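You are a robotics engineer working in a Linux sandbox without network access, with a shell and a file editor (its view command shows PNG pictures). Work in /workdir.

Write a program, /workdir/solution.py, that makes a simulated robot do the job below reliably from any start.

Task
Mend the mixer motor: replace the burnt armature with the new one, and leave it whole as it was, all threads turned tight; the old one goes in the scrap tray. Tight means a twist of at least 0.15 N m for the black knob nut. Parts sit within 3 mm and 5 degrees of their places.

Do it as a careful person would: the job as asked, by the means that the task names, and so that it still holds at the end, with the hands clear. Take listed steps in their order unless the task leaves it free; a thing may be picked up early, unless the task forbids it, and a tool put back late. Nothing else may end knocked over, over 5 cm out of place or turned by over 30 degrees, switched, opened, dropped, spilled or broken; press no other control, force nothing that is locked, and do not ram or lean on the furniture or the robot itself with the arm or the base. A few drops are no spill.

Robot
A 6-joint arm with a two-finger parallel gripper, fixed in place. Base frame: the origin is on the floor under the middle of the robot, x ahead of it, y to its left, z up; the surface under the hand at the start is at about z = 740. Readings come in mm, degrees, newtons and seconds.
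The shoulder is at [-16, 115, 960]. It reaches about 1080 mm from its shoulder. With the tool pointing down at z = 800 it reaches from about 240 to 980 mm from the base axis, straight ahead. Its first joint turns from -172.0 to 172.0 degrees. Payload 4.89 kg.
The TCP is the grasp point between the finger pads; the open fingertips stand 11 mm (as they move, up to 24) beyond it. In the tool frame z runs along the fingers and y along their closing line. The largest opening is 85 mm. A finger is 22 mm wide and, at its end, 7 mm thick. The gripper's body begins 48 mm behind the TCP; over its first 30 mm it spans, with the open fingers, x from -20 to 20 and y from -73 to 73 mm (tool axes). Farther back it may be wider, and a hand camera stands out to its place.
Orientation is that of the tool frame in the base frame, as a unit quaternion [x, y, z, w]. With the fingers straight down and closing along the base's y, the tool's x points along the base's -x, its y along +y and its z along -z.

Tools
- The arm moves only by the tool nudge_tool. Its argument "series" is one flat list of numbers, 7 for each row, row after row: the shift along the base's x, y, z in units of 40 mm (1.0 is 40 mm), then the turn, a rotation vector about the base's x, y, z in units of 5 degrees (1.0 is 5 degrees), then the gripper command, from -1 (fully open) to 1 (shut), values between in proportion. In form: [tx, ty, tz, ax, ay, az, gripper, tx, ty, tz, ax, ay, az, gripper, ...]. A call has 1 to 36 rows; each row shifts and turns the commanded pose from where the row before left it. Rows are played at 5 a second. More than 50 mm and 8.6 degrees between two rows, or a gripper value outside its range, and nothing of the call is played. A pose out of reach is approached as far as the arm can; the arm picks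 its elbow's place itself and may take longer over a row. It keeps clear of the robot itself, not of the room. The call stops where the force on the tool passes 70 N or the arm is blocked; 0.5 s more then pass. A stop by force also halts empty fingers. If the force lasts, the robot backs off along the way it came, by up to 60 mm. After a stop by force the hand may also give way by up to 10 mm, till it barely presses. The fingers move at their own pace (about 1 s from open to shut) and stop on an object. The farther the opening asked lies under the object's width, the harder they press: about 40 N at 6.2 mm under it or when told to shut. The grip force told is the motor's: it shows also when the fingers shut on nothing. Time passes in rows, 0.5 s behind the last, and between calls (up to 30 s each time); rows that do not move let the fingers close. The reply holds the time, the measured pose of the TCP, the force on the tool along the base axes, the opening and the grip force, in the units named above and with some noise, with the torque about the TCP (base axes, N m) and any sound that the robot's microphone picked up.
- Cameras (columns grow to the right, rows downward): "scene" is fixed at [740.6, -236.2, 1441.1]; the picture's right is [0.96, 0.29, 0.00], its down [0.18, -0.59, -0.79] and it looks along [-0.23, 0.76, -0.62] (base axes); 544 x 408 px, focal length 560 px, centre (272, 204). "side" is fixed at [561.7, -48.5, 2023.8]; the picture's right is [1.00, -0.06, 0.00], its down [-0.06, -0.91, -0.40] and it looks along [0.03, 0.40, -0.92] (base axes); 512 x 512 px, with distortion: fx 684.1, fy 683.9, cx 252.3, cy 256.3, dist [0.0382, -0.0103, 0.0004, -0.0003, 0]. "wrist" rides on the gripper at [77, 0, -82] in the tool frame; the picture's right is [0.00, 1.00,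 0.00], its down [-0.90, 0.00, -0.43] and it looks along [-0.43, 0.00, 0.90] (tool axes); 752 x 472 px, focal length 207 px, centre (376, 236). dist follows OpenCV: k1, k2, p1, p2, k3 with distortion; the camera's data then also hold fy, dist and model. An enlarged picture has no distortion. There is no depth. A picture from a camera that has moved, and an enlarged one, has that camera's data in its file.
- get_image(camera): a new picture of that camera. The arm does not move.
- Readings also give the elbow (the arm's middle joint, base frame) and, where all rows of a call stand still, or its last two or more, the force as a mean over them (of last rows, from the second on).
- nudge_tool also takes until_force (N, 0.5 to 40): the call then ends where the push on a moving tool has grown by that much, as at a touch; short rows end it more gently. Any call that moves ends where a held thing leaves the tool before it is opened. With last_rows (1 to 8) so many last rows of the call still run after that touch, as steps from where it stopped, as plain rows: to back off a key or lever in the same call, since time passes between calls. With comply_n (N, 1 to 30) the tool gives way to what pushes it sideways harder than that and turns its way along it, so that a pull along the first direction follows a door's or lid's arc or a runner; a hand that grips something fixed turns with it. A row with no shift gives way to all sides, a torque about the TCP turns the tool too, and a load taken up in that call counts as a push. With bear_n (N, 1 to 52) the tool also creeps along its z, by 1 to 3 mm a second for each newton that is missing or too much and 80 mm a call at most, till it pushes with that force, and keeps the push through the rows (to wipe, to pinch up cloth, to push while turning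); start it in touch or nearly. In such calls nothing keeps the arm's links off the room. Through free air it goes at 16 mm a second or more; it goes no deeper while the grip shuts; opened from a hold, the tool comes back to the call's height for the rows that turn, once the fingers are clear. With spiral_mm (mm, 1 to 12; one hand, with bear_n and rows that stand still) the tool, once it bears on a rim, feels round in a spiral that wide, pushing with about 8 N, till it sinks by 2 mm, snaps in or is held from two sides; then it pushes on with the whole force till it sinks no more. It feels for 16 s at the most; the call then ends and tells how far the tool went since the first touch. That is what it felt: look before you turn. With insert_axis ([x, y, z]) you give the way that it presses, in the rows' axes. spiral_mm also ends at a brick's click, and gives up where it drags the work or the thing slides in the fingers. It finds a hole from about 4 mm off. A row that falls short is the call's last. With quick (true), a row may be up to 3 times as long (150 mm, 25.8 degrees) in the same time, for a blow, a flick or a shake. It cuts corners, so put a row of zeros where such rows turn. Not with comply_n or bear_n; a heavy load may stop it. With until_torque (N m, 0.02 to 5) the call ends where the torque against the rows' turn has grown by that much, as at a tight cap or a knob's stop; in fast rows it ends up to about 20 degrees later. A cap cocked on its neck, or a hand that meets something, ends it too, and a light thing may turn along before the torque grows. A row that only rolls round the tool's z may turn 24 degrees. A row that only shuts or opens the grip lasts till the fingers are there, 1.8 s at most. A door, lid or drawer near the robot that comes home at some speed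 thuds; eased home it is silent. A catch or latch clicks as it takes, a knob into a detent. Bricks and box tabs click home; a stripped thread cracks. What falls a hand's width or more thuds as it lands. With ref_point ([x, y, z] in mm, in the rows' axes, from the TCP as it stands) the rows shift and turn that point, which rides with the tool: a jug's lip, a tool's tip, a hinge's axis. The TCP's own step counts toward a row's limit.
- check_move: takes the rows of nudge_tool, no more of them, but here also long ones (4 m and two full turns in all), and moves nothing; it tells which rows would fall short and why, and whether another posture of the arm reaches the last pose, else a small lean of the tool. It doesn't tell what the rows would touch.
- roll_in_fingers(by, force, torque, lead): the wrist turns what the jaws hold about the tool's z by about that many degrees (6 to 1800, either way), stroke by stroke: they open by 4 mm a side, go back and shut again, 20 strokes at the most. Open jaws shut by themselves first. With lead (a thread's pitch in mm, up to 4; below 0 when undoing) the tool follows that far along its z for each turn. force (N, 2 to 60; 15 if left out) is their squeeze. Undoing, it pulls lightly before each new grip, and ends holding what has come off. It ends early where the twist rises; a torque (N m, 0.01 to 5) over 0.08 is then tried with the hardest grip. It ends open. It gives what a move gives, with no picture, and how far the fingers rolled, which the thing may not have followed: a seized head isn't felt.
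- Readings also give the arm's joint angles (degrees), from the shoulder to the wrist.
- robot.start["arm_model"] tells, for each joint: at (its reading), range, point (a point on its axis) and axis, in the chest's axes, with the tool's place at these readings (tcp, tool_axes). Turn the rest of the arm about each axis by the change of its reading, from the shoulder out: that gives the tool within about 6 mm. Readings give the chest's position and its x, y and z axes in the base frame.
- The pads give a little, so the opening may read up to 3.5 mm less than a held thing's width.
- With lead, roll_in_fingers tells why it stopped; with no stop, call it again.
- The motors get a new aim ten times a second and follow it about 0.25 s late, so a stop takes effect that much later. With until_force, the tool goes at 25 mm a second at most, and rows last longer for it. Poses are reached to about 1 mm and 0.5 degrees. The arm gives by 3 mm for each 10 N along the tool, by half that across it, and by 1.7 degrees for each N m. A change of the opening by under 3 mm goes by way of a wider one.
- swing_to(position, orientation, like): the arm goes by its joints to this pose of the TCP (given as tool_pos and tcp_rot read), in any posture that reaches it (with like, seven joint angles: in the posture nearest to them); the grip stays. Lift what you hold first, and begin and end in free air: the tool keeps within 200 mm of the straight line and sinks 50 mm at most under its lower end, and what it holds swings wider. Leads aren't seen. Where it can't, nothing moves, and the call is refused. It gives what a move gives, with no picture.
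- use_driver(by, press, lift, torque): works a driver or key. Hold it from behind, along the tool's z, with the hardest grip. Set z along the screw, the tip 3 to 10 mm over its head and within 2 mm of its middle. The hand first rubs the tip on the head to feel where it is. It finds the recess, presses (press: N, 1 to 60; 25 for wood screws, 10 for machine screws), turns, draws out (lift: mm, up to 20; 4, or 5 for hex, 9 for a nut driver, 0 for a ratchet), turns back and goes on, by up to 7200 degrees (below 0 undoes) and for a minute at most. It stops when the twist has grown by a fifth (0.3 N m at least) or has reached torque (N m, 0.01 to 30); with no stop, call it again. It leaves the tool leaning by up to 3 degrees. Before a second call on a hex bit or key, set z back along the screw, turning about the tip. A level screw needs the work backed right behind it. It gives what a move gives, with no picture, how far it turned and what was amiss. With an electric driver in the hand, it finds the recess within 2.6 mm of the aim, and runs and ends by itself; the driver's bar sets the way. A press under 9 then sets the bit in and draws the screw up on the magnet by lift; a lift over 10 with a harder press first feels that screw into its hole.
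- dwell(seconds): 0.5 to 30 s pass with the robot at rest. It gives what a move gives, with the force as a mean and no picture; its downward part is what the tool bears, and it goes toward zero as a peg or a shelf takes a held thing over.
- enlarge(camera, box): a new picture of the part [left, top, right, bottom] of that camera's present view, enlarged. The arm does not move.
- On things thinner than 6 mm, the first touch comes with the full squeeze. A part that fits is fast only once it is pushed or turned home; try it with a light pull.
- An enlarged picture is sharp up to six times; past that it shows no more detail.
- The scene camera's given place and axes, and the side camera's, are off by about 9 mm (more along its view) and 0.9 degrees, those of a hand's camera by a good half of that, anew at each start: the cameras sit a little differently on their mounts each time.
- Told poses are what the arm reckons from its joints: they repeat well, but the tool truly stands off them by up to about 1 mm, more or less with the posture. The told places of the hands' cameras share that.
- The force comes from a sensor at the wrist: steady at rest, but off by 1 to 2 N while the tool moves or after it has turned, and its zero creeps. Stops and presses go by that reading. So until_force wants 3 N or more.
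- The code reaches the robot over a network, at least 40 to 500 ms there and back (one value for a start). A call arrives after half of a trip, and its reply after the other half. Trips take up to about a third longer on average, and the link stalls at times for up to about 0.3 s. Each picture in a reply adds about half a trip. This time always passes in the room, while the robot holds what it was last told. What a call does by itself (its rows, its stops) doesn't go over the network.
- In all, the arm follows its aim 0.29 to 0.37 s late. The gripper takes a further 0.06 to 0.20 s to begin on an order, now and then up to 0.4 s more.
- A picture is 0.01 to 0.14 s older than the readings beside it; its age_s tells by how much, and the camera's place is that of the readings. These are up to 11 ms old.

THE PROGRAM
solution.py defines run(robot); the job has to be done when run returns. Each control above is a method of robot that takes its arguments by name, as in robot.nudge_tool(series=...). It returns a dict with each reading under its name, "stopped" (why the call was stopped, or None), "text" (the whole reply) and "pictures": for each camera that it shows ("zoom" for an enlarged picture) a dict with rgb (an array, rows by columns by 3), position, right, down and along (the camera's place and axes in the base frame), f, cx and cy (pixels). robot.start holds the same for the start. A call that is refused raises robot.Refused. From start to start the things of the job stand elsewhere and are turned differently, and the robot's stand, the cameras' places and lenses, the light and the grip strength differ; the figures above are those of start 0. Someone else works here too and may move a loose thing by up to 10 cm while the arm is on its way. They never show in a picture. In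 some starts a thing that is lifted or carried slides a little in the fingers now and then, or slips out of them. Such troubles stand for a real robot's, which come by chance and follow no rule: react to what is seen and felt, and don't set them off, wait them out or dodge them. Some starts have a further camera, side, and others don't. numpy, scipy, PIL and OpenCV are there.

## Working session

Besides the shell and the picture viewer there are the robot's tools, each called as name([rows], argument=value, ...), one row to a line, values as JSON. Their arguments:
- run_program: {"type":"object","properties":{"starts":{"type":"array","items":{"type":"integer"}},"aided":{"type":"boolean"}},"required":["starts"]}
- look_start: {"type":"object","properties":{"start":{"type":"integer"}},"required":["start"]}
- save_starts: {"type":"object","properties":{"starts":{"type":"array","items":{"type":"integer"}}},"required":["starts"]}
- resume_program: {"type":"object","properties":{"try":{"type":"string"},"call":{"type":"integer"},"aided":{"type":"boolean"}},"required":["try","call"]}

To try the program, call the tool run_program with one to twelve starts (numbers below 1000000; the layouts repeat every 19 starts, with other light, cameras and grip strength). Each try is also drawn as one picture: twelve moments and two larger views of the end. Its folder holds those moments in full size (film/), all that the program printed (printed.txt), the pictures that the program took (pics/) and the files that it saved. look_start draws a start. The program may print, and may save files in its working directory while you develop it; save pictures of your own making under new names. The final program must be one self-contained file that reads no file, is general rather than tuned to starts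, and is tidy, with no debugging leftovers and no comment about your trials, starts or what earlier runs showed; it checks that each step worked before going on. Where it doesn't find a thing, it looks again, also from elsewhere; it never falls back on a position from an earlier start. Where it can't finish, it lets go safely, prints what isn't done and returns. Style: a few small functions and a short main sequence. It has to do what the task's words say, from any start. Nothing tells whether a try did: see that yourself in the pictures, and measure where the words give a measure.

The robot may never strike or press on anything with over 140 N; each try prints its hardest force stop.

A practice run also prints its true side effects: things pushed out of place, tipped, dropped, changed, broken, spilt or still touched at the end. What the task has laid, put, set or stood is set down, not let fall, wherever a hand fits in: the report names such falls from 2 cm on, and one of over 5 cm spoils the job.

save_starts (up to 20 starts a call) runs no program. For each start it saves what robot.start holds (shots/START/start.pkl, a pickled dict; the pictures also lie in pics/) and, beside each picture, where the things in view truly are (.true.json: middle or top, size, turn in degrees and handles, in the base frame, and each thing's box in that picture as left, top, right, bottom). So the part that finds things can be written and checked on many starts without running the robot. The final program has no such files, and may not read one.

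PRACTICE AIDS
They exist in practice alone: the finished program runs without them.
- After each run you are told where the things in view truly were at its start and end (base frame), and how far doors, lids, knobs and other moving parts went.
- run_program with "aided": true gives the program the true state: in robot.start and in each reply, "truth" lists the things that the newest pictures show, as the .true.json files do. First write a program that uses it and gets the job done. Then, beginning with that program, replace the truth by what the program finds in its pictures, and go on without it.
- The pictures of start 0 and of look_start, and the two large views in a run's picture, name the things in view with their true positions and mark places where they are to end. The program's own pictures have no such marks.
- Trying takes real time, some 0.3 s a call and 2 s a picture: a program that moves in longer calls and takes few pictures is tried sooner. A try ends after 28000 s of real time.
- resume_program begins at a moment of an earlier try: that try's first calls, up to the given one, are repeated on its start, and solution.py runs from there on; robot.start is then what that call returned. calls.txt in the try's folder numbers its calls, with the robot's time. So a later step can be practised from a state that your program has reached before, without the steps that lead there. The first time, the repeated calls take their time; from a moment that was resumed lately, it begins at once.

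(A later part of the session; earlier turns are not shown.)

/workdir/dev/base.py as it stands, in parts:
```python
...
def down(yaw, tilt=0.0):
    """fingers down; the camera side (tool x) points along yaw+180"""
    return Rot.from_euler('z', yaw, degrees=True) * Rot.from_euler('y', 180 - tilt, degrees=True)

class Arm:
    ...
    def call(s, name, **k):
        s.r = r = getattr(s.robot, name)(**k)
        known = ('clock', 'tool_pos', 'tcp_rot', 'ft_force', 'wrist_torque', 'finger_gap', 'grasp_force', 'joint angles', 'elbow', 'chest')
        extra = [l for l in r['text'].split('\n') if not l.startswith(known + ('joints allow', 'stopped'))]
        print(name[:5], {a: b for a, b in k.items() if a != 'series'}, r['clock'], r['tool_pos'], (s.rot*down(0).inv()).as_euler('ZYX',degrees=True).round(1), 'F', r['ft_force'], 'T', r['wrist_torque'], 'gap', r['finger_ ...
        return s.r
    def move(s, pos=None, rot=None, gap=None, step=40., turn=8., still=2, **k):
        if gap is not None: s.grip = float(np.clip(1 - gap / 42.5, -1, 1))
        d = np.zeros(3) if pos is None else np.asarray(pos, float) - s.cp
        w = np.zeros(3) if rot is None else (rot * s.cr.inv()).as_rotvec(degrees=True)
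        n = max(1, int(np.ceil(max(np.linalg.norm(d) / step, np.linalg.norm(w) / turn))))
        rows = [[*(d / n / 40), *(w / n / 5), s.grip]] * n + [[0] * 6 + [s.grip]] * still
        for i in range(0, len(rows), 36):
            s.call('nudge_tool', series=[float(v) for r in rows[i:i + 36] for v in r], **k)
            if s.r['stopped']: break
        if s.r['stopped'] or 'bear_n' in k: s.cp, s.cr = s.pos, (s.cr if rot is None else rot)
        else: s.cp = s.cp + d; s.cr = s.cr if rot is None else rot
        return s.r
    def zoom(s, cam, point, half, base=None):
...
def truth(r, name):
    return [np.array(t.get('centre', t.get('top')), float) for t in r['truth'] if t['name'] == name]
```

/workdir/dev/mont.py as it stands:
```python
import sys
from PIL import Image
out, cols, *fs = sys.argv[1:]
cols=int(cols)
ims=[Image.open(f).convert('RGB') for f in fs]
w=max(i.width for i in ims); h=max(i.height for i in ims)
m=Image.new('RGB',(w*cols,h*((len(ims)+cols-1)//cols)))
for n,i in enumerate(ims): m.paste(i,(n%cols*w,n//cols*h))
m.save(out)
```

```bash
cd /workdir; d=$(ls -d runs/* | tail -1); cat $d/log.txt | sed "s/('new armat[^)]*), //; s/('mixer.*//"; cd $d/pics;  python3 /workdir/dev/mont.py /tmp/b.png 2 $(ls *zoom*.png | sed -n '2p;3p;4p;9p;10p;11p')
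```

```text
nudge {} 2.7 [602.3, 319.5, 919.4] [45.   0.1 -0.1] F [1.2, -0.7, 1.8] T [0.11, 0.22, 0.02] gap 40.5 0.2 j7 -26.8  ['mean force: [1.73, -0.43, 1.31]']
nudge {} 4.2 [602.5, 319.6, 876.6] [45.   0.1 -0.1] F [0.9, -0.7, 1.4] T [0.14, 0.18, 0.02] gap 40.5 0.1 j7 -26.7  ['mean force: [1.13, -0.6, 1.5]']
roll_ {'by': -1800, 'lead': -0.8, 'torque': 0.6} 70.9 [602.3, 319.3, 879.6] [164.7   0.1  -0.4] F [2.8, -1.2, 3.2] T [0.23, 0.52, 0.04] gap 36.8 0.0 j7 -146.7  ['mean force: [2.8, -1.26, 3.26]', 'fingers rolled: -840.0', 'strokes: 6']
roll_ {'by': -1800, 'lead': -0.8, 'torque': 0.6} 147.8 [602.5, 319.2, 882.9] [164.5  -0.2   0. ] F [3.2, -1.3, 3.2] T [0.25, 0.56, 0.03] gap 37.5 0.1 j7 -146.4  ['mean force: [3.03, -1.14, 3.21]', 'fingers rolled: -900.0', 'strokes: 6']
roll_ {'by': -1800, 'lead': -0.8, 'torque': 0.6} 193.6 [602.1, 319.0, 890.5] [164.3  -0.3   0.4] F [3.4, -1.2, 2.6] T [0.26, 0.61, 0.02] gap 24.8 40.1 j7 -146.1 it has come off its thread and is still held ['fingers rolled: -540.0', 'strokes: 4']
  zoom 1 [('bearing b', [574.0, 348.0, 837.0], -45.0, 0), ('black kno', [546.0, 376.0, 858.0], -45.0, 0), ('black kno', [602.0, 319.0, 868.0], 73.0, 0), ('burnt arm', [574.0, 348.0, 807.0], -45.0, 0), 
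  zoom 2 [('bearing b', [574.0, 348.0, 837.0], -45.0, 0), ('black kno', [546.0, 376.0, 858.0], -45.0, 0), ('black kno', [602.0, 319.0, 868.0], 73.0, 0), ('burnt arm', [574.0, 348.0, 807.0], -45.0, 0), 
nudge {} 195.9 [602.2, 319.1, 910.2] [164.3  -0.3   0.4] F [3.4, -1.3, 3.2] T [0.25, 0.61, 0.02] gap 24.8 40.5 j7 -146.1  ['mean force: [3.21, -1.16, 2.98]']
  zoom 3 [('bearing b', [574.0, 348.0, 837.0], -45.0, 0), ('black kno', [546.0, 376.0, 858.0], -45.0, 0), ('black kno', [602.0, 319.0, 888.0], 73.0, 0), ('burnt arm', [574.0, 348.0, 807.0], -45.0, 0), 
nudge {} 200.2 [531.8, 235.1, 910.8] [45.3 -0.1 -0.1] F [1.8, -0.8, 0.8] T [0.14, 0.29, 0.0] gap 24.8 39.7 j7 -33.5  ['mean force: [1.72, -0.72, 1.05]']
nudge {} 202.1 [531.8, 235.1, 780.8] [45.3 -0.2 -0.2] F [1.0, -1.2, 1.5] T [0.2, 0.2, 0.0] gap 24.8 39.7 j7 -33.6  ['mean force: [1.55, -0.64, 1.14]']
nudge {'until_force': 4} 204.2 [531.7, 234.9, 772.8] [45.3 -0.1 -0.1] F [0.2, 0.5, 0.0] T [-0.09, 0.03, 0.01] gap 24.8 39.6 j7 -33.6 stopped in row 8: the force on the tool changed by as much as was asked; the commanded pos []
nudge {} 206.0 [531.7, 234.9, 772.8] [45.3 -0.1 -0.1] F [0.1, 0.5, -0.1] T [-0.08, 0.03, 0.0] gap 39.5 0.2 j7 -33.6  ['mean force: [0.1, 0.45, 0.1]']
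nudge {} 207.3 [531.7, 234.9, 794.7] [45.3 -0.1 -0.1] F [0.5, 0.1, -0.4] T [-0.03, 0.07, 0.0] gap 39.5 0.1 j7 -33.6  ['mean force: [0.21, 0.38, -0.51]']
  zoom 4 [('bearing b', [574.0, 348.0, 837.0], -45.0, 0), ('black kno', [546.0, 376.0, 858.0], -45.0, 0), ('black kno', [532.0, 235.0, 750.0], -46.0, 0), ('burnt arm', [574.0, 348.0, 807.0], -45.0, 0), 
nudge {} 209.4 [531.2, 235.0, 919.6] [45.3 -0.1 -0.1] F [0.2, 1.1, -0.7] T [-0.16, 0.03, 0.0] gap 39.5 0.1 j7 -33.6  ['mean force: [-0.02, 0.63, -0.24]']
nudge {} 212.9 [545.7, 376.3, 919.7] [-45.   -0.1  -0.2] F [-2.0, 0.9, -2.7] T [-0.18, -0.38, -0.03] gap 39.5 0.0 j7 70.2  ['mean force: [-1.91, 1.43, -2.85]']
nudge {} 214.4 [546.2, 376.3, 876.2] [-44.9  -0.   -0.1] F [-2.0, 1.3, -2.0] T [-0.23, -0.38, -0.02] gap 39.5 0.1 j7 70.2  ['mean force: [-1.88, 1.53, -2.28]']
roll_ {'by': -1800, 'lead': -0.8, 'torque': 0.6} 280.6 [546.5, 375.3, 879.9] [174.8  -0.6  -0.5] F [2.0, 0.4, 2.0] T [-0.03, 0.37, 0.03] gap 36.0 0.0 j7 -150.1  ['mean force: [2.09, 0.58, 1.97]', 'fingers rolled: -940.0', 'strokes: 6']
roll_ {'by': -1800, 'lead': -0.8, 'torque': 0.6} 355.8 [546.3, 375.8, 882.4] [174.7  -1.    0.3] F [2.2, -0.6, 1.8] T [0.11, 0.4, 0.02] gap 36.0 0.1 j7 -149.8  ['mean force: [2.11, -0.43, 1.84]', 'fingers rolled: -900.0', 'strokes: 6']
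roll_ {'by': -1800, 'lead': -0.8, 'torque': 0.6} 387.4 [546.4, 375.4, 888.6] [174.8  -0.8   0.7] F [2.0, 0.1, 1.1] T [0.03, 0.36, 0.02] gap 23.5 39.4 j7 -149.6 it has come off its thread and is still held ['fingers rolled: -360.0', 'strokes: 3']
  zoom 5 [('bearing b', [574.0, 347.0, 837.0], -45.0, 0), ('black kno', [546.0, 376.0, 868.0], -5.0, 1), ('black kno', [532.0, 235.0, 750.0], -46.0, 0), ('burnt arm', [574.0, 347.0, 807.0], -45.0, 0), 
  zoom 6 [('bearing b', [574.0, 347.0, 837.0], -45.0, 0), ('black kno', [546.0, 375.0, 868.0], -5.0, 1), ('black kno', [532.0, 235.0, 750.0], -46.0, 0), ('burnt arm', [574.0, 347.0, 807.0], -45.0, 0), 
nudge {} 389.7 [546.5, 375.5, 908.5] [174.8  -0.8   0.7] F [2.3, -0.2, 1.4] T [0.07, 0.4, 0.02] gap 23.5 24.4 j7 -149.6  ['mean force: [2.02, -0.18, 1.21]']
  zoom 7 [('bearing b', [574.0, 347.0, 837.0], -45.0, 0), ('black kno', [546.0, 376.0, 888.0], -5.0, 1), ('black kno', [532.0, 235.0, 750.0], -46.0, 0), ('burnt arm', [574.0, 347.0, 807.0], -45.0, 0), 
nudge {} 394.0 [469.0, 312.0, 909.9] [55.9 -0.2  0.3] F [0.4, 0.3, 0.3] T [-0.04, 0.09, 0.0] gap 19.5 0.1 j7 -33.7 stopped in row 18: the held thing left the tool; the commanded pose is now the measured on ['heard: thud']
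nudge {} 395.9 [461.1, 305.6, 780.2] [55.9 -0.2  0.3] F [0.9, 0.8, 0.0] T [-0.1, 0.13, 0.02] gap 19.5 0.1 j7 -34.2  ['mean force: [0.94, 0.96, -0.3]']
nudge {'until_force': 4} 399.2 [460.8, 305.7, 764.1] [55.9 -0.1  0.2] F [-0.1, 0.0, 0.7] T [-0.01, -0.01, 0.0] gap 19.5 0.0 j7 -34.1 stopped in row 14: the force on the tool changed by as much as was asked; the commanded po []
nudge {} 401.0 [460.8, 305.7, 764.2] [55.9 -0.2  0.3] F [0.0, 0.3, 0.2] T [-0.05, 0.0, 0.0] gap 40.5 0.1 j7 -34.1  ['mean force: [0.0, 0.09, 0.44]']
nudge {} 402.3 [461.2, 304.9, 795.1] [55.9 -0.2  0.3] F [0.2, 0.1, -0.4] T [-0.01, 0.02, 0.0] gap 40.5 0.1 j7 -34.2  ['mean force: [-0.18, -0.08, -0.1]']
  zoom 8 [('bearing b', [574.0, 347.0, 837.0], -45.0, 0), ('black kno', [489.0, 328.0, 750.0], -94.0, 0), ('black kno', [532.0, 235.0, 750.0], -46.0, 0), ('burnt arm', [574.0, 347.0, 807.0], -45.0, 0), 
nudge {} 404.4 [461.5, 305.0, 919.8] [55.9 -0.2  0.3] F [-0.2, -0.2, -0.2] T [0.02, -0.01, -0.01] gap 40.5 0.1 j7 -34.2  ['mean force: [-0.43, -0.33, 0.06]']
nudge {} 406.3 [574.6, 348.0, 899.6] [55.9 -0.2  0.1] F [0.1, -0.2, 0.3] T [0.01, 0.01, 0.0] gap 84.8 0.1 j7 -34.4  ['mean force: [0.41, 0.22, 0.02]']
  zoom 9 [('bearing b', [574.0, 347.0, 837.0], -45.0, 0), ('black kno', [489.0, 328.0, 750.0], -94.0, 0), ('black kno', [532.0, 235.0, 750.0], -46.0, 0), ('burnt arm', [574.0, 347.0, 807.0], -45.0, 0), 
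  zoom 10 [('bearing b', [574.0, 347.0, 837.0], -45.0, 0), ('black kno', [489.0, 328.0, 750.0], -94.0, 0), ('black kno', [532.0, 235.0, 750.0], -46.0, 0), ('burnt arm', [574.0, 347.0, 807.0], -45.0, 0), 
nudge {} 410.2 [574.3, 347.4, 899.9] [-34.1  -0.2   0.1] F [-2.0, 0.9, -2.0] T [-0.18, -0.37, -0.04] gap 84.8 0.2 j7 55.7  ['mean force: [-2.22, 0.77, -2.2]']
  zoom 11 [('bearing b', [574.0, 347.0, 837.0], -45.0, 0), ('black kno', [489.0, 328.0, 750.0], -94.0, 0), ('black kno', [532.0, 235.0, 750.0], -46.0, 0), ('burnt arm', [574.0, 347.0, 807.0], -45.0, 0), 
```

View /tmp/b.png

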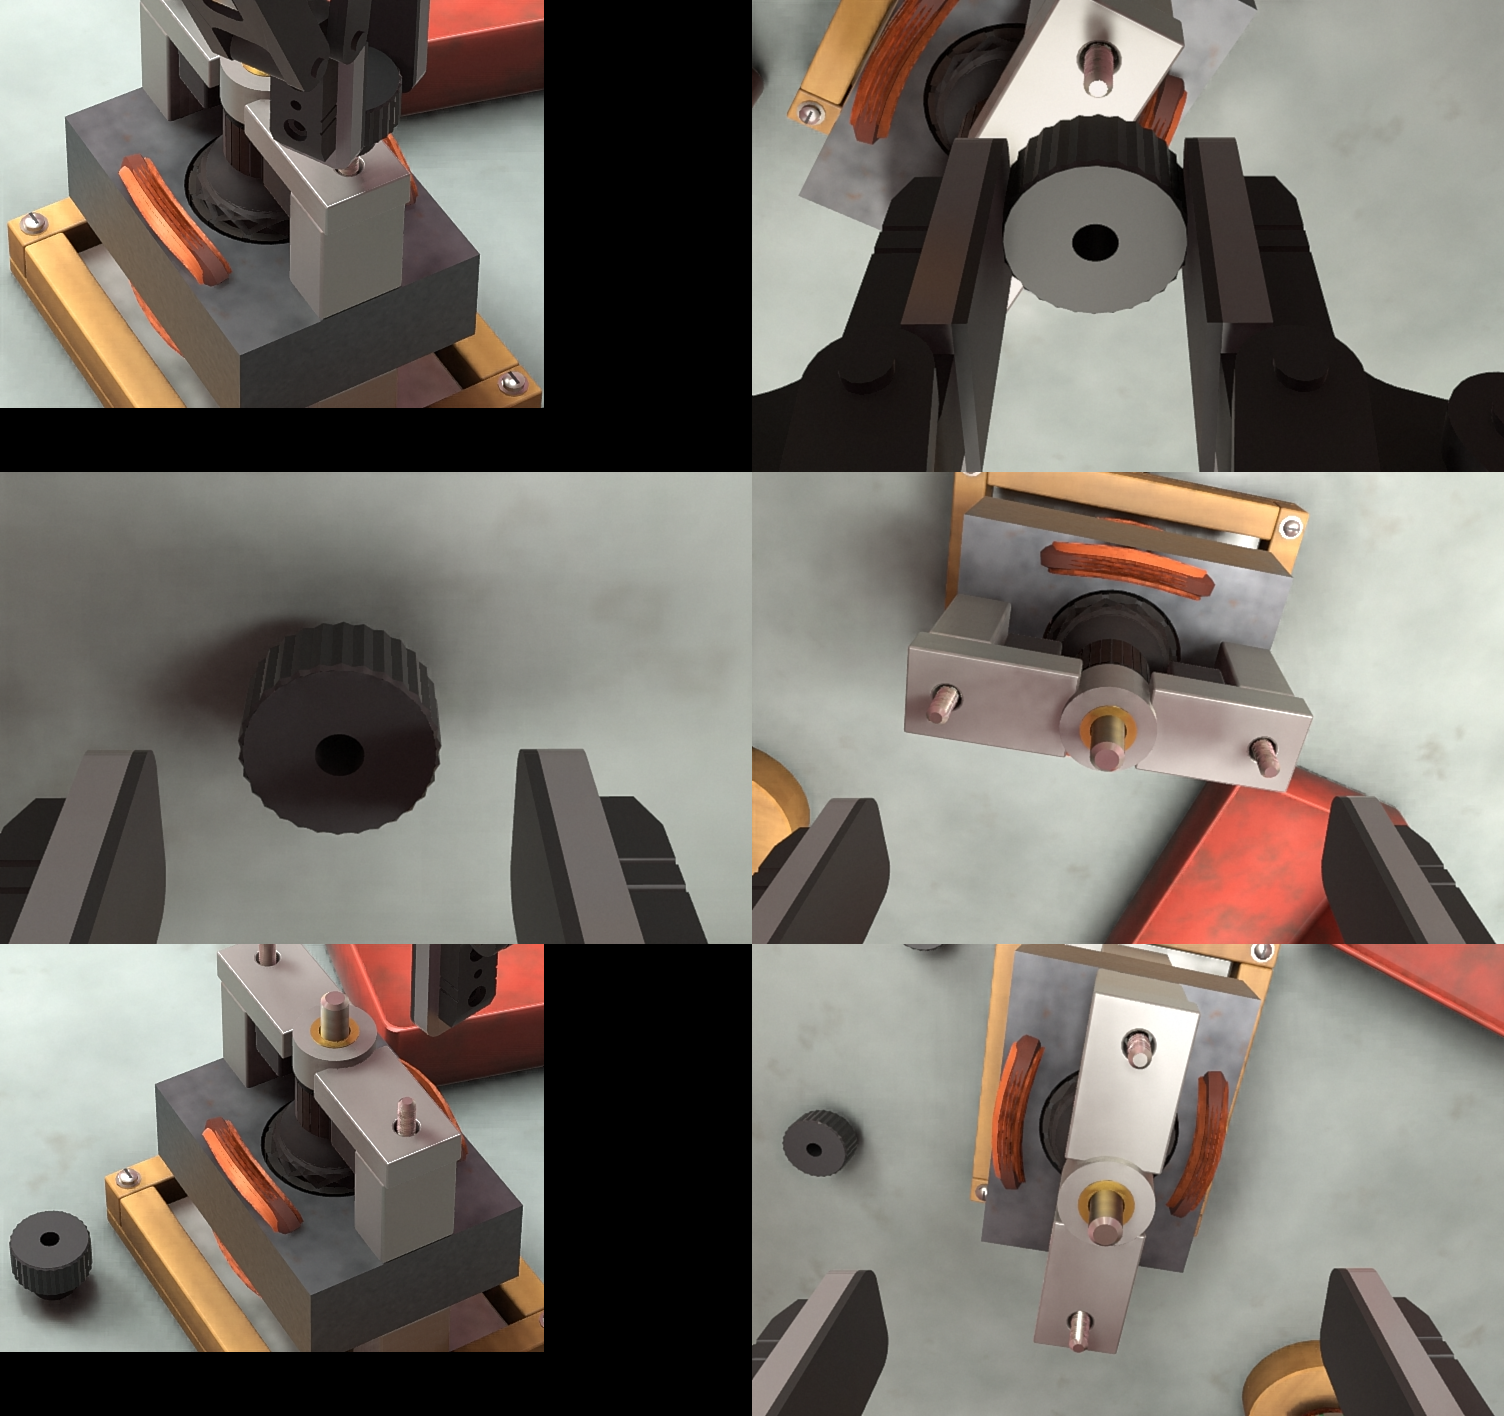

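```bash
cd /workdir; sed -i "s/s.cp, s.cr = s.pos, (s.cr if rot is None else rot)/s.cp, s.cr = s.pos, s.rot/" dev/base.py
cat dev/base.py > solution.py; cat >> solution.py <<'E'
def run(robot):
    a = Arm(robot); a.fixed = robot.get_image(camera='scene')['pictures']
    m = np.array([574.1, 347.4, 0]); u = np.array([1, -1, 0]) / 2**.5; v = np.array([1, 1, 0]) / 2**.5; Z = np.array([0, 0, 1.])
    a.move(m + 900 * Z, down(-45), gap=45)
    a.move(m + 858 * Z, step=10)
    a.move(gap=0)
    a.zoom('wrist', m + 845 * Z, 55)
    a.move(m + 905 * Z, step=4)
    a.zoom('wrist', a.cp - 15 * Z, 55); a.zoom('scene', m + 850 * Z, 70)
    p = m - 170 * v
    a.move(p + 905 * Z)
    a.move(p + 782 * Z)
    a.move(p + 765 * Z, step=1.5, until_force=4)
    a.move(gap=50)
    a.move(p + 810 * Z, gap=85)
    a.zoom('wrist', p + 760 * Z, 55)
    a.move(p + 810 * Z, down(45))
    a.zoom('wrist', p + 760 * Z, 45)
    a.move(p + 800 * Z - 40 * v, down(45, 40))
    a.zoom('wrist', p + 755 * Z, 40)
    a.move(p + 920 * Z, down(45))
    a.move(m + 900 * Z)
    a.zoom('wrist', m + 830 * Z, 55)
    a.move(m + 900 * Z, down(-45), gap=45)
    a.zoom('wrist', m + 830 * Z, 55)
    a.move(m + 846 * Z, step=5, until_force=6)
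    a.move(gap=0)
    a.zoom('wrist', m + 835 * Z, 35)
    a.move(m + 975 * Z, step=8)
    a.zoom('wrist', a.cp - 25 * Z, 55); a.zoom('scene', a.cp - 50 * Z, 70);  a.zoom('scene', m + 800 * Z, 70)
E
```

```text
(no output)
```

resume_program(try="005_start0", call=37, aided=true)

```text
start 0: the program ran to its end; ended at 455 s after 30 calls; force stops 0; side effects: mixer burnt is still touched; picture: runs/006_start0/film.png
truly, at the start (base frame, mm): new armature middle [781.0, 332.0, 803.0], turned -63.0 degrees; bearing bridge middle [574.0, 348.0, 837.0], turned -45.0 degrees; black knob nut middle [546.0, 376.0, 858.0], turned -45.0 degrees; black knob nut middle [602.0, 320.0, 858.0], turned -45.0 degrees; burnt armature middle [574.0, 348.0, 807.0], turned -45.0 degrees; mixer scrap top [617.0, 518.0, 744.0], turned 121.0 degrees; mixer motor frame middle [574.0, 348.0, 802.0], turned -45.0 degrees; lock nut middle [334.0, 567.0, 747.0], turned -45.0 degrees; canopy middle [419.0, 638.0, 774.0], turned -45.0 degrees; thumb nut middle [293.0, 608.0, 752.0], turned -45.0 degrees; scrap tray middle [617.0, 518.0, 755.0], turned 121.0 degrees
truly, at the end (base frame, mm): new armature middle [781.0, 332.0, 803.0], turned -63.0 degrees; bearing bridge middle [454.0, 228.0, 753.0], turned -45.0 degrees; black knob nut middle [489.0, 328.0, 750.0], turned -94.0 degrees; black knob nut middle [532.0, 235.0, 750.0], turned -46.0 degrees; burnt armature middle [575.0, 348.0, 936.0], turned -45.0 degrees; mixer scrap top [617.0, 518.0, 744.0], turned 121.0 degrees; mixer motor frame middle [574.0, 347.0, 802.0], turned -45.0 degrees; scrap tray middle [617.0, 518.0, 755.0], turned 121.0 degrees; armature stand middle [781.0, 332.0, 749.0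], turned -63.0 degrees; canopy middle [419.0, 638.0, 774.0], turned -45.0 degrees; lock nut middle [334.0, 567.0, 747.0], turned -45.0 degrees; leaflet middle [782.0, 696.0, 873.0], turned -44.0 degrees; thumb nut middle [293.0, 608.0, 752.0], turned -45.0 degrees
```

```bash
cd /workdir; d=$(ls -d runs/* | tail -1); echo $d; cat $d/log.txt | sed "s/('new armat[^)]*), //; s/('black[^)]*), //g; s/('mixer.*//; s/ F \[[^]]*\]//"; cd $d/pics;  python3 /workdir/dev/mont.py /tmp/b.png 2 $(ls *zoom*.png | sed -n '2p;3p;6p;7p;10p;11p')
```

```text
runs/006_start0
nudge {} 412.1 [574.5, 347.3, 899.8] [-45.1   0.3   0.4] T [-0.23, -0.53, -0.05] gap 44.8 0.0 j7 66.5  ['mean force: [-2.78, 1.03, -2.81]']
nudge {} 414.2 [573.9, 347.4, 857.8] [-45.    0.3   0.4] T [-0.18, -0.47, -0.03] gap 44.8 0.1 j7 66.5  ['mean force: [-2.22, 0.93, -2.57]']
nudge {} 416.1 [573.9, 347.4, 857.9] [-45.    0.3   0.4] T [-0.19, -0.52, -0.03] gap 24.0 39.5 j7 66.5  ['mean force: [-2.36, 0.81, -2.35]']
  zoom 1 [('bearing b', [574.0, 347.0, 837.0], -45.0, 0), ('burnt arm', [574.0, 347.0, 807.0], -45.0, 0), 
nudge {} 419.8 [574.1, 347.6, 904.9] [-45.    0.3   0.4] T [-0.03, -0.5, -0.05] gap 24.0 40.1 j7 66.5  ['mean force: [-2.66, 0.06, -3.58]']
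  zoom 2 [('bearing b', [574.0, 348.0, 884.0], -45.0, 0), ('burnt arm', [574.0, 347.0, 807.0], -45.0, 0), 
  zoom 3 [('bearing b', [574.0, 348.0, 884.0], -45.0, 0), ('burnt arm', [574.0, 347.0, 807.0], -45.0, 0), 
nudge {} 422.3 [453.7, 228.0, 904.3] [-45.    0.1   0.2] T [-0.21, -0.42, -0.06] gap 24.0 39.7 j7 57.9  ['mean force: [-2.89, 0.59, -3.48]']
nudge {} 424.2 [453.6, 227.8, 781.7] [-45.    0.1   0.2] T [-0.17, -0.41, -0.03] gap 24.0 40.0 j7 57.9  ['mean force: [-1.98, 0.74, -3.55]']
nudge {'until_force': 4} 426.3 [453.9, 228.0, 774.2] [-45.    0.1   0.2] T [0.04, -0.09, 0.0] gap 24.0 40.3 j7 57.9 stopped in row 7: the force on the tool changed by as much as was asked; the commanded pos []
nudge {} 428.2 [453.9, 228.0, 774.2] [-45.    0.1   0.2] T [0.03, -0.06, 0.0] gap 50.0 0.0 j7 57.9  ['mean force: [-0.28, -0.21, -0.25]']
nudge {} 429.6 [453.9, 227.1, 809.7] [-45.    0.1   0.2] T [0.04, 0.02, 0.0] gap 85.2 0.1 j7 57.7  ['mean force: [-0.46, -0.3, -0.38]']
  zoom 4 [('bearing b', [454.0, 228.0, 753.0], -45.0, 0), ('burnt arm', [574.0, 347.0, 807.0], -45.0, 0), 
nudge {} 433.3 [453.9, 226.9, 809.7] [44.8  0.   0.3] T [0.24, 0.38, 0.02] gap 85.2 0.1 j7 -32.2  ['mean force: [2.1, -1.17, 2.15]']
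  zoom 5 [('bearing b', [454.0, 228.0, 753.0], -45.0, 0), ('burnt arm', [574.0, 347.0, 807.0], -45.0, 0), 
nudge {} 435.8 [426.9, 199.3, 800.2] [ 45.2 -38.9  -0.3] T [-0.11, 0.44, 0.1] gap 85.2 0.1 j7 -47.8  ['mean force: [0.58, -0.51, 4.93]']
  zoom 6 [('bearing b', [454.0, 228.0, 753.0], -45.0, 0), ('burnt arm', [574.0, 347.0, 807.0], -45.0, 0), 
nudge {} 438.3 [454.8, 227.5, 920.2] [45.   1.3  0.3] T [0.24, 0.43, 0.02] gap 85.2 0.1 j7 -31.8  ['mean force: [1.51, -1.34, 2.14]']
nudge {} 440.4 [575.2, 347.7, 900.0] [45.   1.3  0.3] T [0.2, 0.41, 0.02] gap 85.2 0.0 j7 -23.3  ['mean force: [2.42, -0.48, 2.16]']
  zoom 7 [('bearing b', [454.0, 228.0, 753.0], -45.0, 0), ('burnt arm', [574.0, 347.0, 807.0], -45.0, 0), 
nudge {} 444.1 [575.4, 347.2, 900.4] [-44.8   1.2  -0. ] T [-0.07, -0.01, 0.0] gap 45.2 0.0 j7 65.9  ['mean force: [-0.01, 0.21, -0.25]']
  zoom 8 [('bearing b', [454.0, 228.0, 753.0], -45.0, 0), ('burnt arm', [574.0, 347.0, 807.0], -45.0, 0), 
nudge {'until_force': 6} 447.6 [575.3, 347.8, 846.0] [-44.8   1.2  -0. ] T [0.04, 0.04, 0.0] gap 45.2 0.1 j7 65.9  ['mean force: [0.27, -0.44, 0.37]']
nudge {} 449.7 [575.3, 347.8, 846.1] [-44.8   1.2  -0. ] T [0.13, 0.04, 0.0] gap 22.8 39.9 j7 65.9  ['mean force: [0.39, -0.66, 0.23]']
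  zoom 9 [('bearing b', [454.0, 228.0, 753.0], -45.0, 0), ('burnt arm', [575.0, 348.0, 807.0], -45.0, 1), 
nudge {} 454.4 [575.2, 347.9, 975.1] [-44.8   1.2  -0. ] T [0.04, -0.07, -0.02] gap 22.8 39.7 j7 65.9  ['mean force: [-0.36, -0.24, -4.08]']
  zoom 10 [('bearing b', [454.0, 228.0, 753.0], -45.0, 0), ('burnt arm', [575.0, 348.0, 936.0], -45.0, 1), 
  zoom 11 [('bearing b', [454.0, 228.0, 753.0], -45.0, 0), ('burnt arm', [575.0, 348.0, 936.0], -45.0, 1), 
  zoom 12 [('bearing b', [454.0, 228.0, 753.0], -45.0, 0), ('burnt arm', [575.0, 348.0, 936.0], -45.0, 1), 
```

View /tmp/b.png

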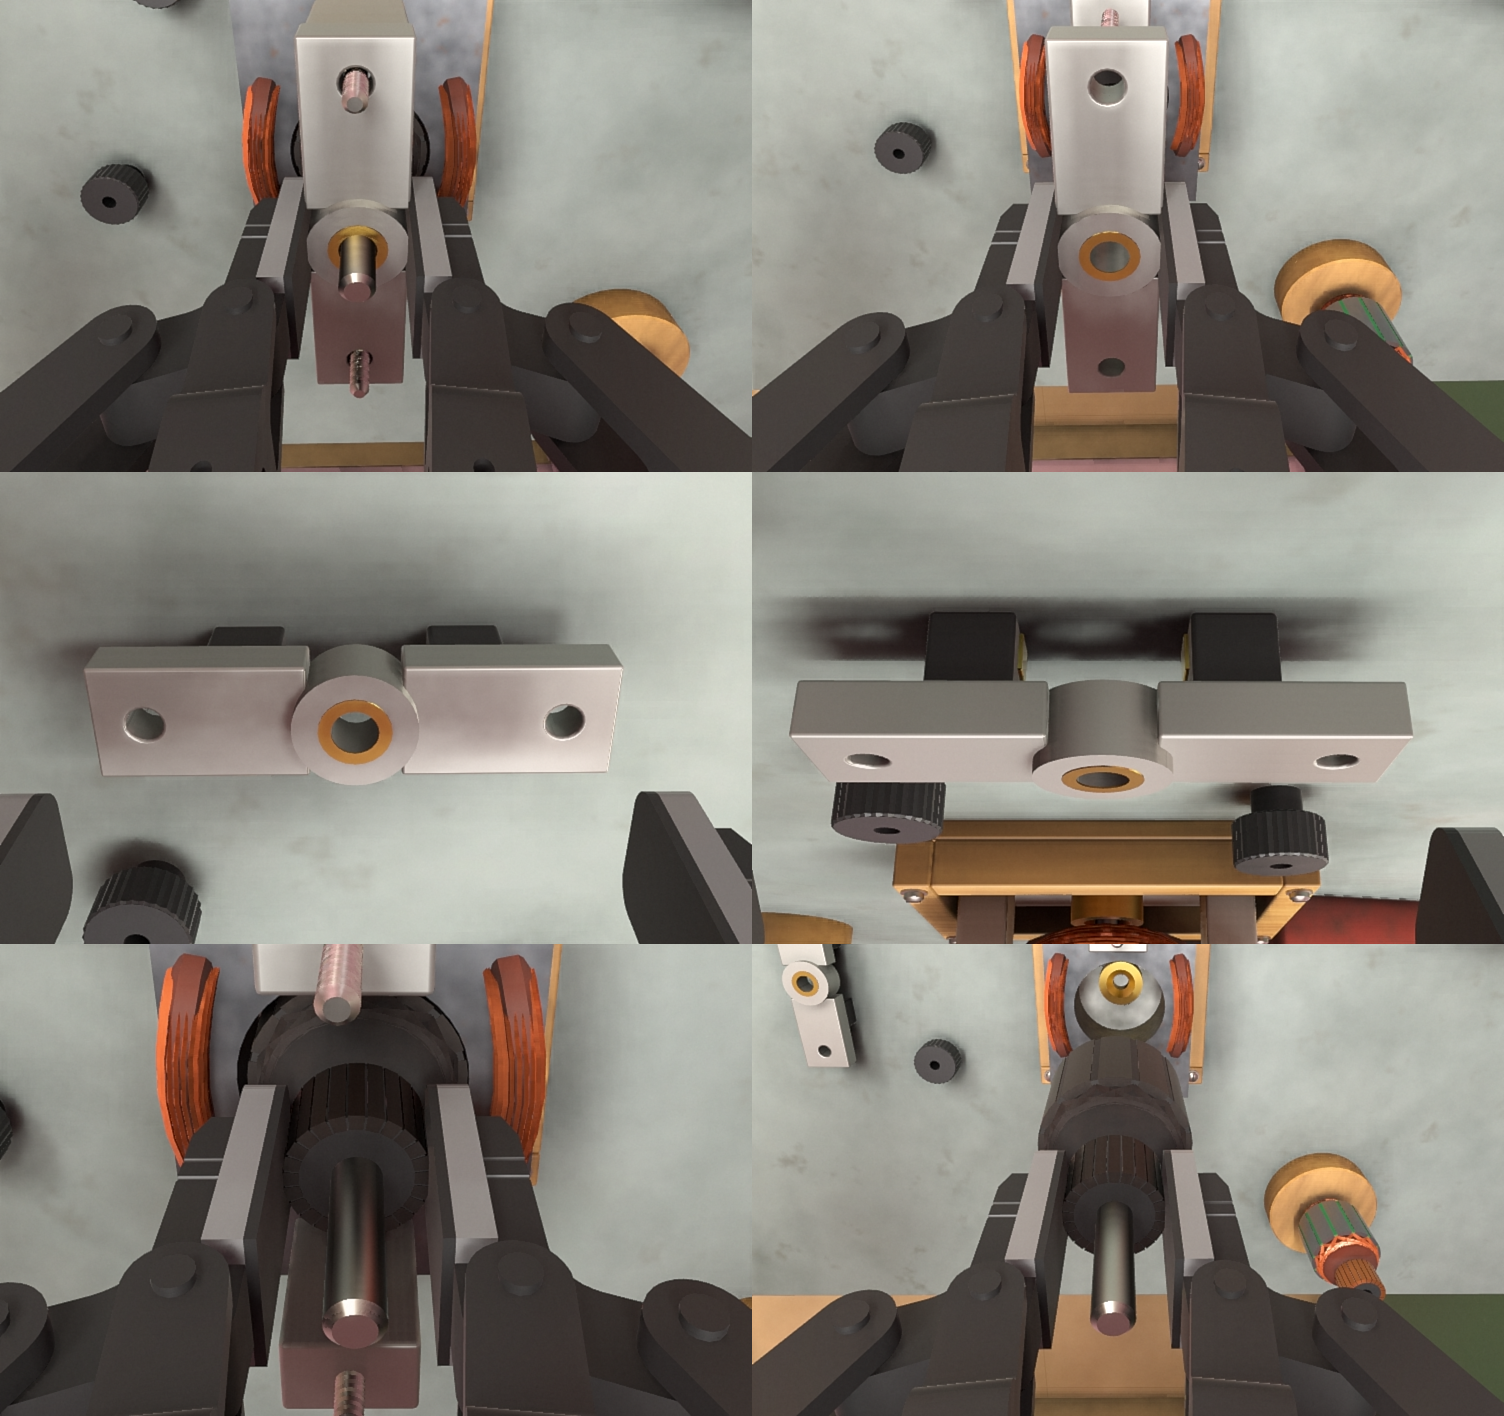

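```bash
cd /workdir; 
cat dev/base.py > solution.py; cat >> solution.py <<'E'
def run(robot):
    a = Arm(robot); a.fixed = robot.get_image(camera='scene')['pictures']
    m = np.array([574.1, 347.4, 0]); u = np.array([1, -1, 0]) / 2**.5; v = np.array([1, 1, 0]) / 2**.5; Z = np.array([0, 0, 1.])
    def fine(p, R):
        a.move(p, R)
        for i in range(3):
            if np.linalg.norm((a.pos - p)[:2]) < .5 and (a.rot * R.inv()).magnitude() < .006: break
            a.cp, a.cr = a.pos, a.rot
            a.move(p, R, still=0)
    a.move(m + 900 * Z, down(-45), gap=45)
    a.move(m + 858 * Z, step=10)
    a.move(gap=0)
    a.move(m + 905 * Z, step=6)
    pb = m - 170 * v
    a.move(pb + 905 * Z)
    a.move(pb + 782 * Z)
    a.move(pb + 765 * Z, step=1.5, until_force=4); pbz = a.pos
    a.move(gap=50)
    a.move(pb + 920 * Z, gap=85)
    a.move(m + 900 * Z, down(-45, 35), gap=36)
    R = down(-45, 35); z = R.apply(Z); g = m + 829 * Z - 19.5 * z
    fine(g + 45 * Z, R)
    a.move(g, step=5, until_force=6)
    a.move(gap=0)
    a.zoom('wrist', m + 830 * Z, 55); a.zoom('scene', m + 900 * Z, 130)
    a.move(g + 130 * Z, step=8)
    a.zoom('wrist', a.cp + 20 * z, 60)
    t = np.array([617, 518, 0.]); R = down(-130, -40); z = R.apply(Z); d = Rot.from_euler('z', -130, degrees=True).apply([1, 0, 0])
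    g = t + 22 * d + 800 * Z - 19.5 * z
    a.move(g + 170 * Z)
    a.move(g + 100 * Z, R)
    a.zoom('wrist', a.cp + 20 * z, 60); a.zoom('scene', a.cp - 60 * z, 170)
    a.move(g)
    a.move(g - 40 * Z, step=2, until_force=4)
    a.zoom('wrist', a.cp + 20 * z, 60)
    a.move(gap=45)
    a.move(a.cp - 50 * z)
    a.zoom('wrist', t + 765 * Z, 90)
    a.move(t + 930 * Z, down(-90), gap=85)
    a.zoom('wrist', t + 765 * Z, 100)
    a.move(m + 900 * Z + 70 * v, down(45))
    a.zoom('wrist', m + 820 * Z, 55)
    a.move(m + 900 * Z, down(0))
    a.zoom('wrist', m + 820 * Z, 65)
    n = truth(robot.get_image(camera='wrist'), 'new armature')[0] * [1, 1, 0]
    a.move(n + 900 * Z, gap=40)
    fine(n + 890 * Z, down(0))
    a.move(n + 842 * Z, step=5, until_force=6)
    a.move(gap=0)
    a.move(n + 970 * Z, step=10)
    a.zoom('wrist', a.cp - 25 * Z, 45)
    fine(m + 970 * Z, down(-45))
    fine(m + 900 * Z, down(-45))
    a.zoom('wrist', a.cp - 25 * Z, 45)
    a.move(m + 838 * Z, step=3, until_force=8)
    a.zoom('wrist', a.cp - 25 * Z, 45)
    a.move(gap=45)
    a.move(m + 905 * Z)
    a.zoom('wrist', m + 840 * Z, 50)
    a.move(pb + 905 * Z)
    fine(pbz, down(-45))
    a.move(gap=0)
    a.move(pb + 905 * Z)
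    fine(m + 905 * Z, down(-45))
    a.move(m + 850 * Z, step=3, until_force=8)
    a.zoom('wrist', m + 840 * Z, 55)
    a.move(gap=45)
    a.move(m + 905 * Z)
    r = a.zoom('wrist', m + 840 * Z, 55)
    p = np.array([531.7, 234.9, 0]); n = m + 40 * u
    a.move(p + 905 * Z, down(160), gap=40)
    fine(p + 765.5 * Z, down(160))
    a.move(gap=0)
    a.move(p + 895 * Z)
    fine(n + 890 * Z, down(170))
    a.zoom('wrist', a.cp - 12 * Z, 25)
    a.move(n + 872 * Z, step=1.5, until_force=5)
    a.zoom('wrist', a.cp - 12 * Z, 25)
    og = 1 - 33 / 42.5
    for i in range(10):
        r = a.call('nudge_tool', series=[0, 0, -.8 / 15 / 40 if i else -2/13/40, 0, 0, -23.9 / 5, 1] * 13, until_torque=0.1)
        a.zoom('wrist', a.pos - 12 * Z, 25)
        if r['stopped']: break
        a.call('nudge_tool', series=[0, 0, 0, 0, 0, 0, og] + [0, 0, 0, 0, 0, 23.9 / 5, og] * 13 + [0, 0, 0, 0, 0, 0, 1])
    for i in range(4):
        r = a.call('nudge_tool', series=[0, 0, 0, 0, 0, -2 / 5, 1])
        if abs(r['wrist_torque'][2]) > .3: break
E
```

```text
(no output)
```

resume_program(try="005_start0", call=37, aided=true)

```text
start 0: the program ran to its end; ended at 620 s after 114 calls; force stops 1, the hardest at 70 N; side effects: mixer bridge is still touched; picture: runs/007_start0/film.png
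truly, at the start (base frame, mm): new armature middle [781.0, 332.0, 803.0], turned -63.0 degrees; bearing bridge middle [574.0, 348.0, 837.0], turned -45.0 degrees; black knob nut middle [546.0, 376.0, 858.0], turned -45.0 degrees; black knob nut middle [602.0, 320.0, 858.0], turned -45.0 degrees; burnt armature middle [574.0, 348.0, 807.0], turned -45.0 degrees; mixer scrap top [617.0, 518.0, 744.0], turned 121.0 degrees; mixer motor frame middle [574.0, 348.0, 802.0], turned -45.0 degrees; lock nut middle [334.0, 567.0, 747.0], turned -45.0 degrees; canopy middle [419.0, 638.0, 774.0], turned -45.0 degrees; thumb nut middle [293.0, 608.0, 752.0], turned -45.0 degrees; scrap tray middle [617.0, 518.0, 755.0], turned 121.0 degrees
truly, at the end (base frame, mm): new armature middle [574.0, 348.0, 807.0], turned -105.0 degrees; bearing bridge middle [574.0, 347.0, 838.0], turned -47.0 degrees; black knob nut middle [489.0, 328.0, 750.0], turned -94.0 degrees; black knob nut middle [512.0, 242.0, 750.0], turned -122.0 degrees; burnt armature middle [612.0, 511.0, 763.0], turned 143.0 degrees; mixer motor frame middle [574.0, 347.0, 802.0], turned -45.0 degrees; armature stand middle [781.0, 332.0, 749.0], turned -63.0 degrees; scrap tray middle [617.0, 518.0, 755.0], turned 121.0 degrees; canopy middle [419.0, 638.0, 774.0], turned -45.0 degrees; lock nut middle [334.0, 567.0, 747.0], turned -45.0 degrees; leaflet middle [782.0, 696.0, 873.0], turned -44.0 degrees; thumb nut middle [293.0, 608.0, 752.0], turned -45.0 degrees
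```

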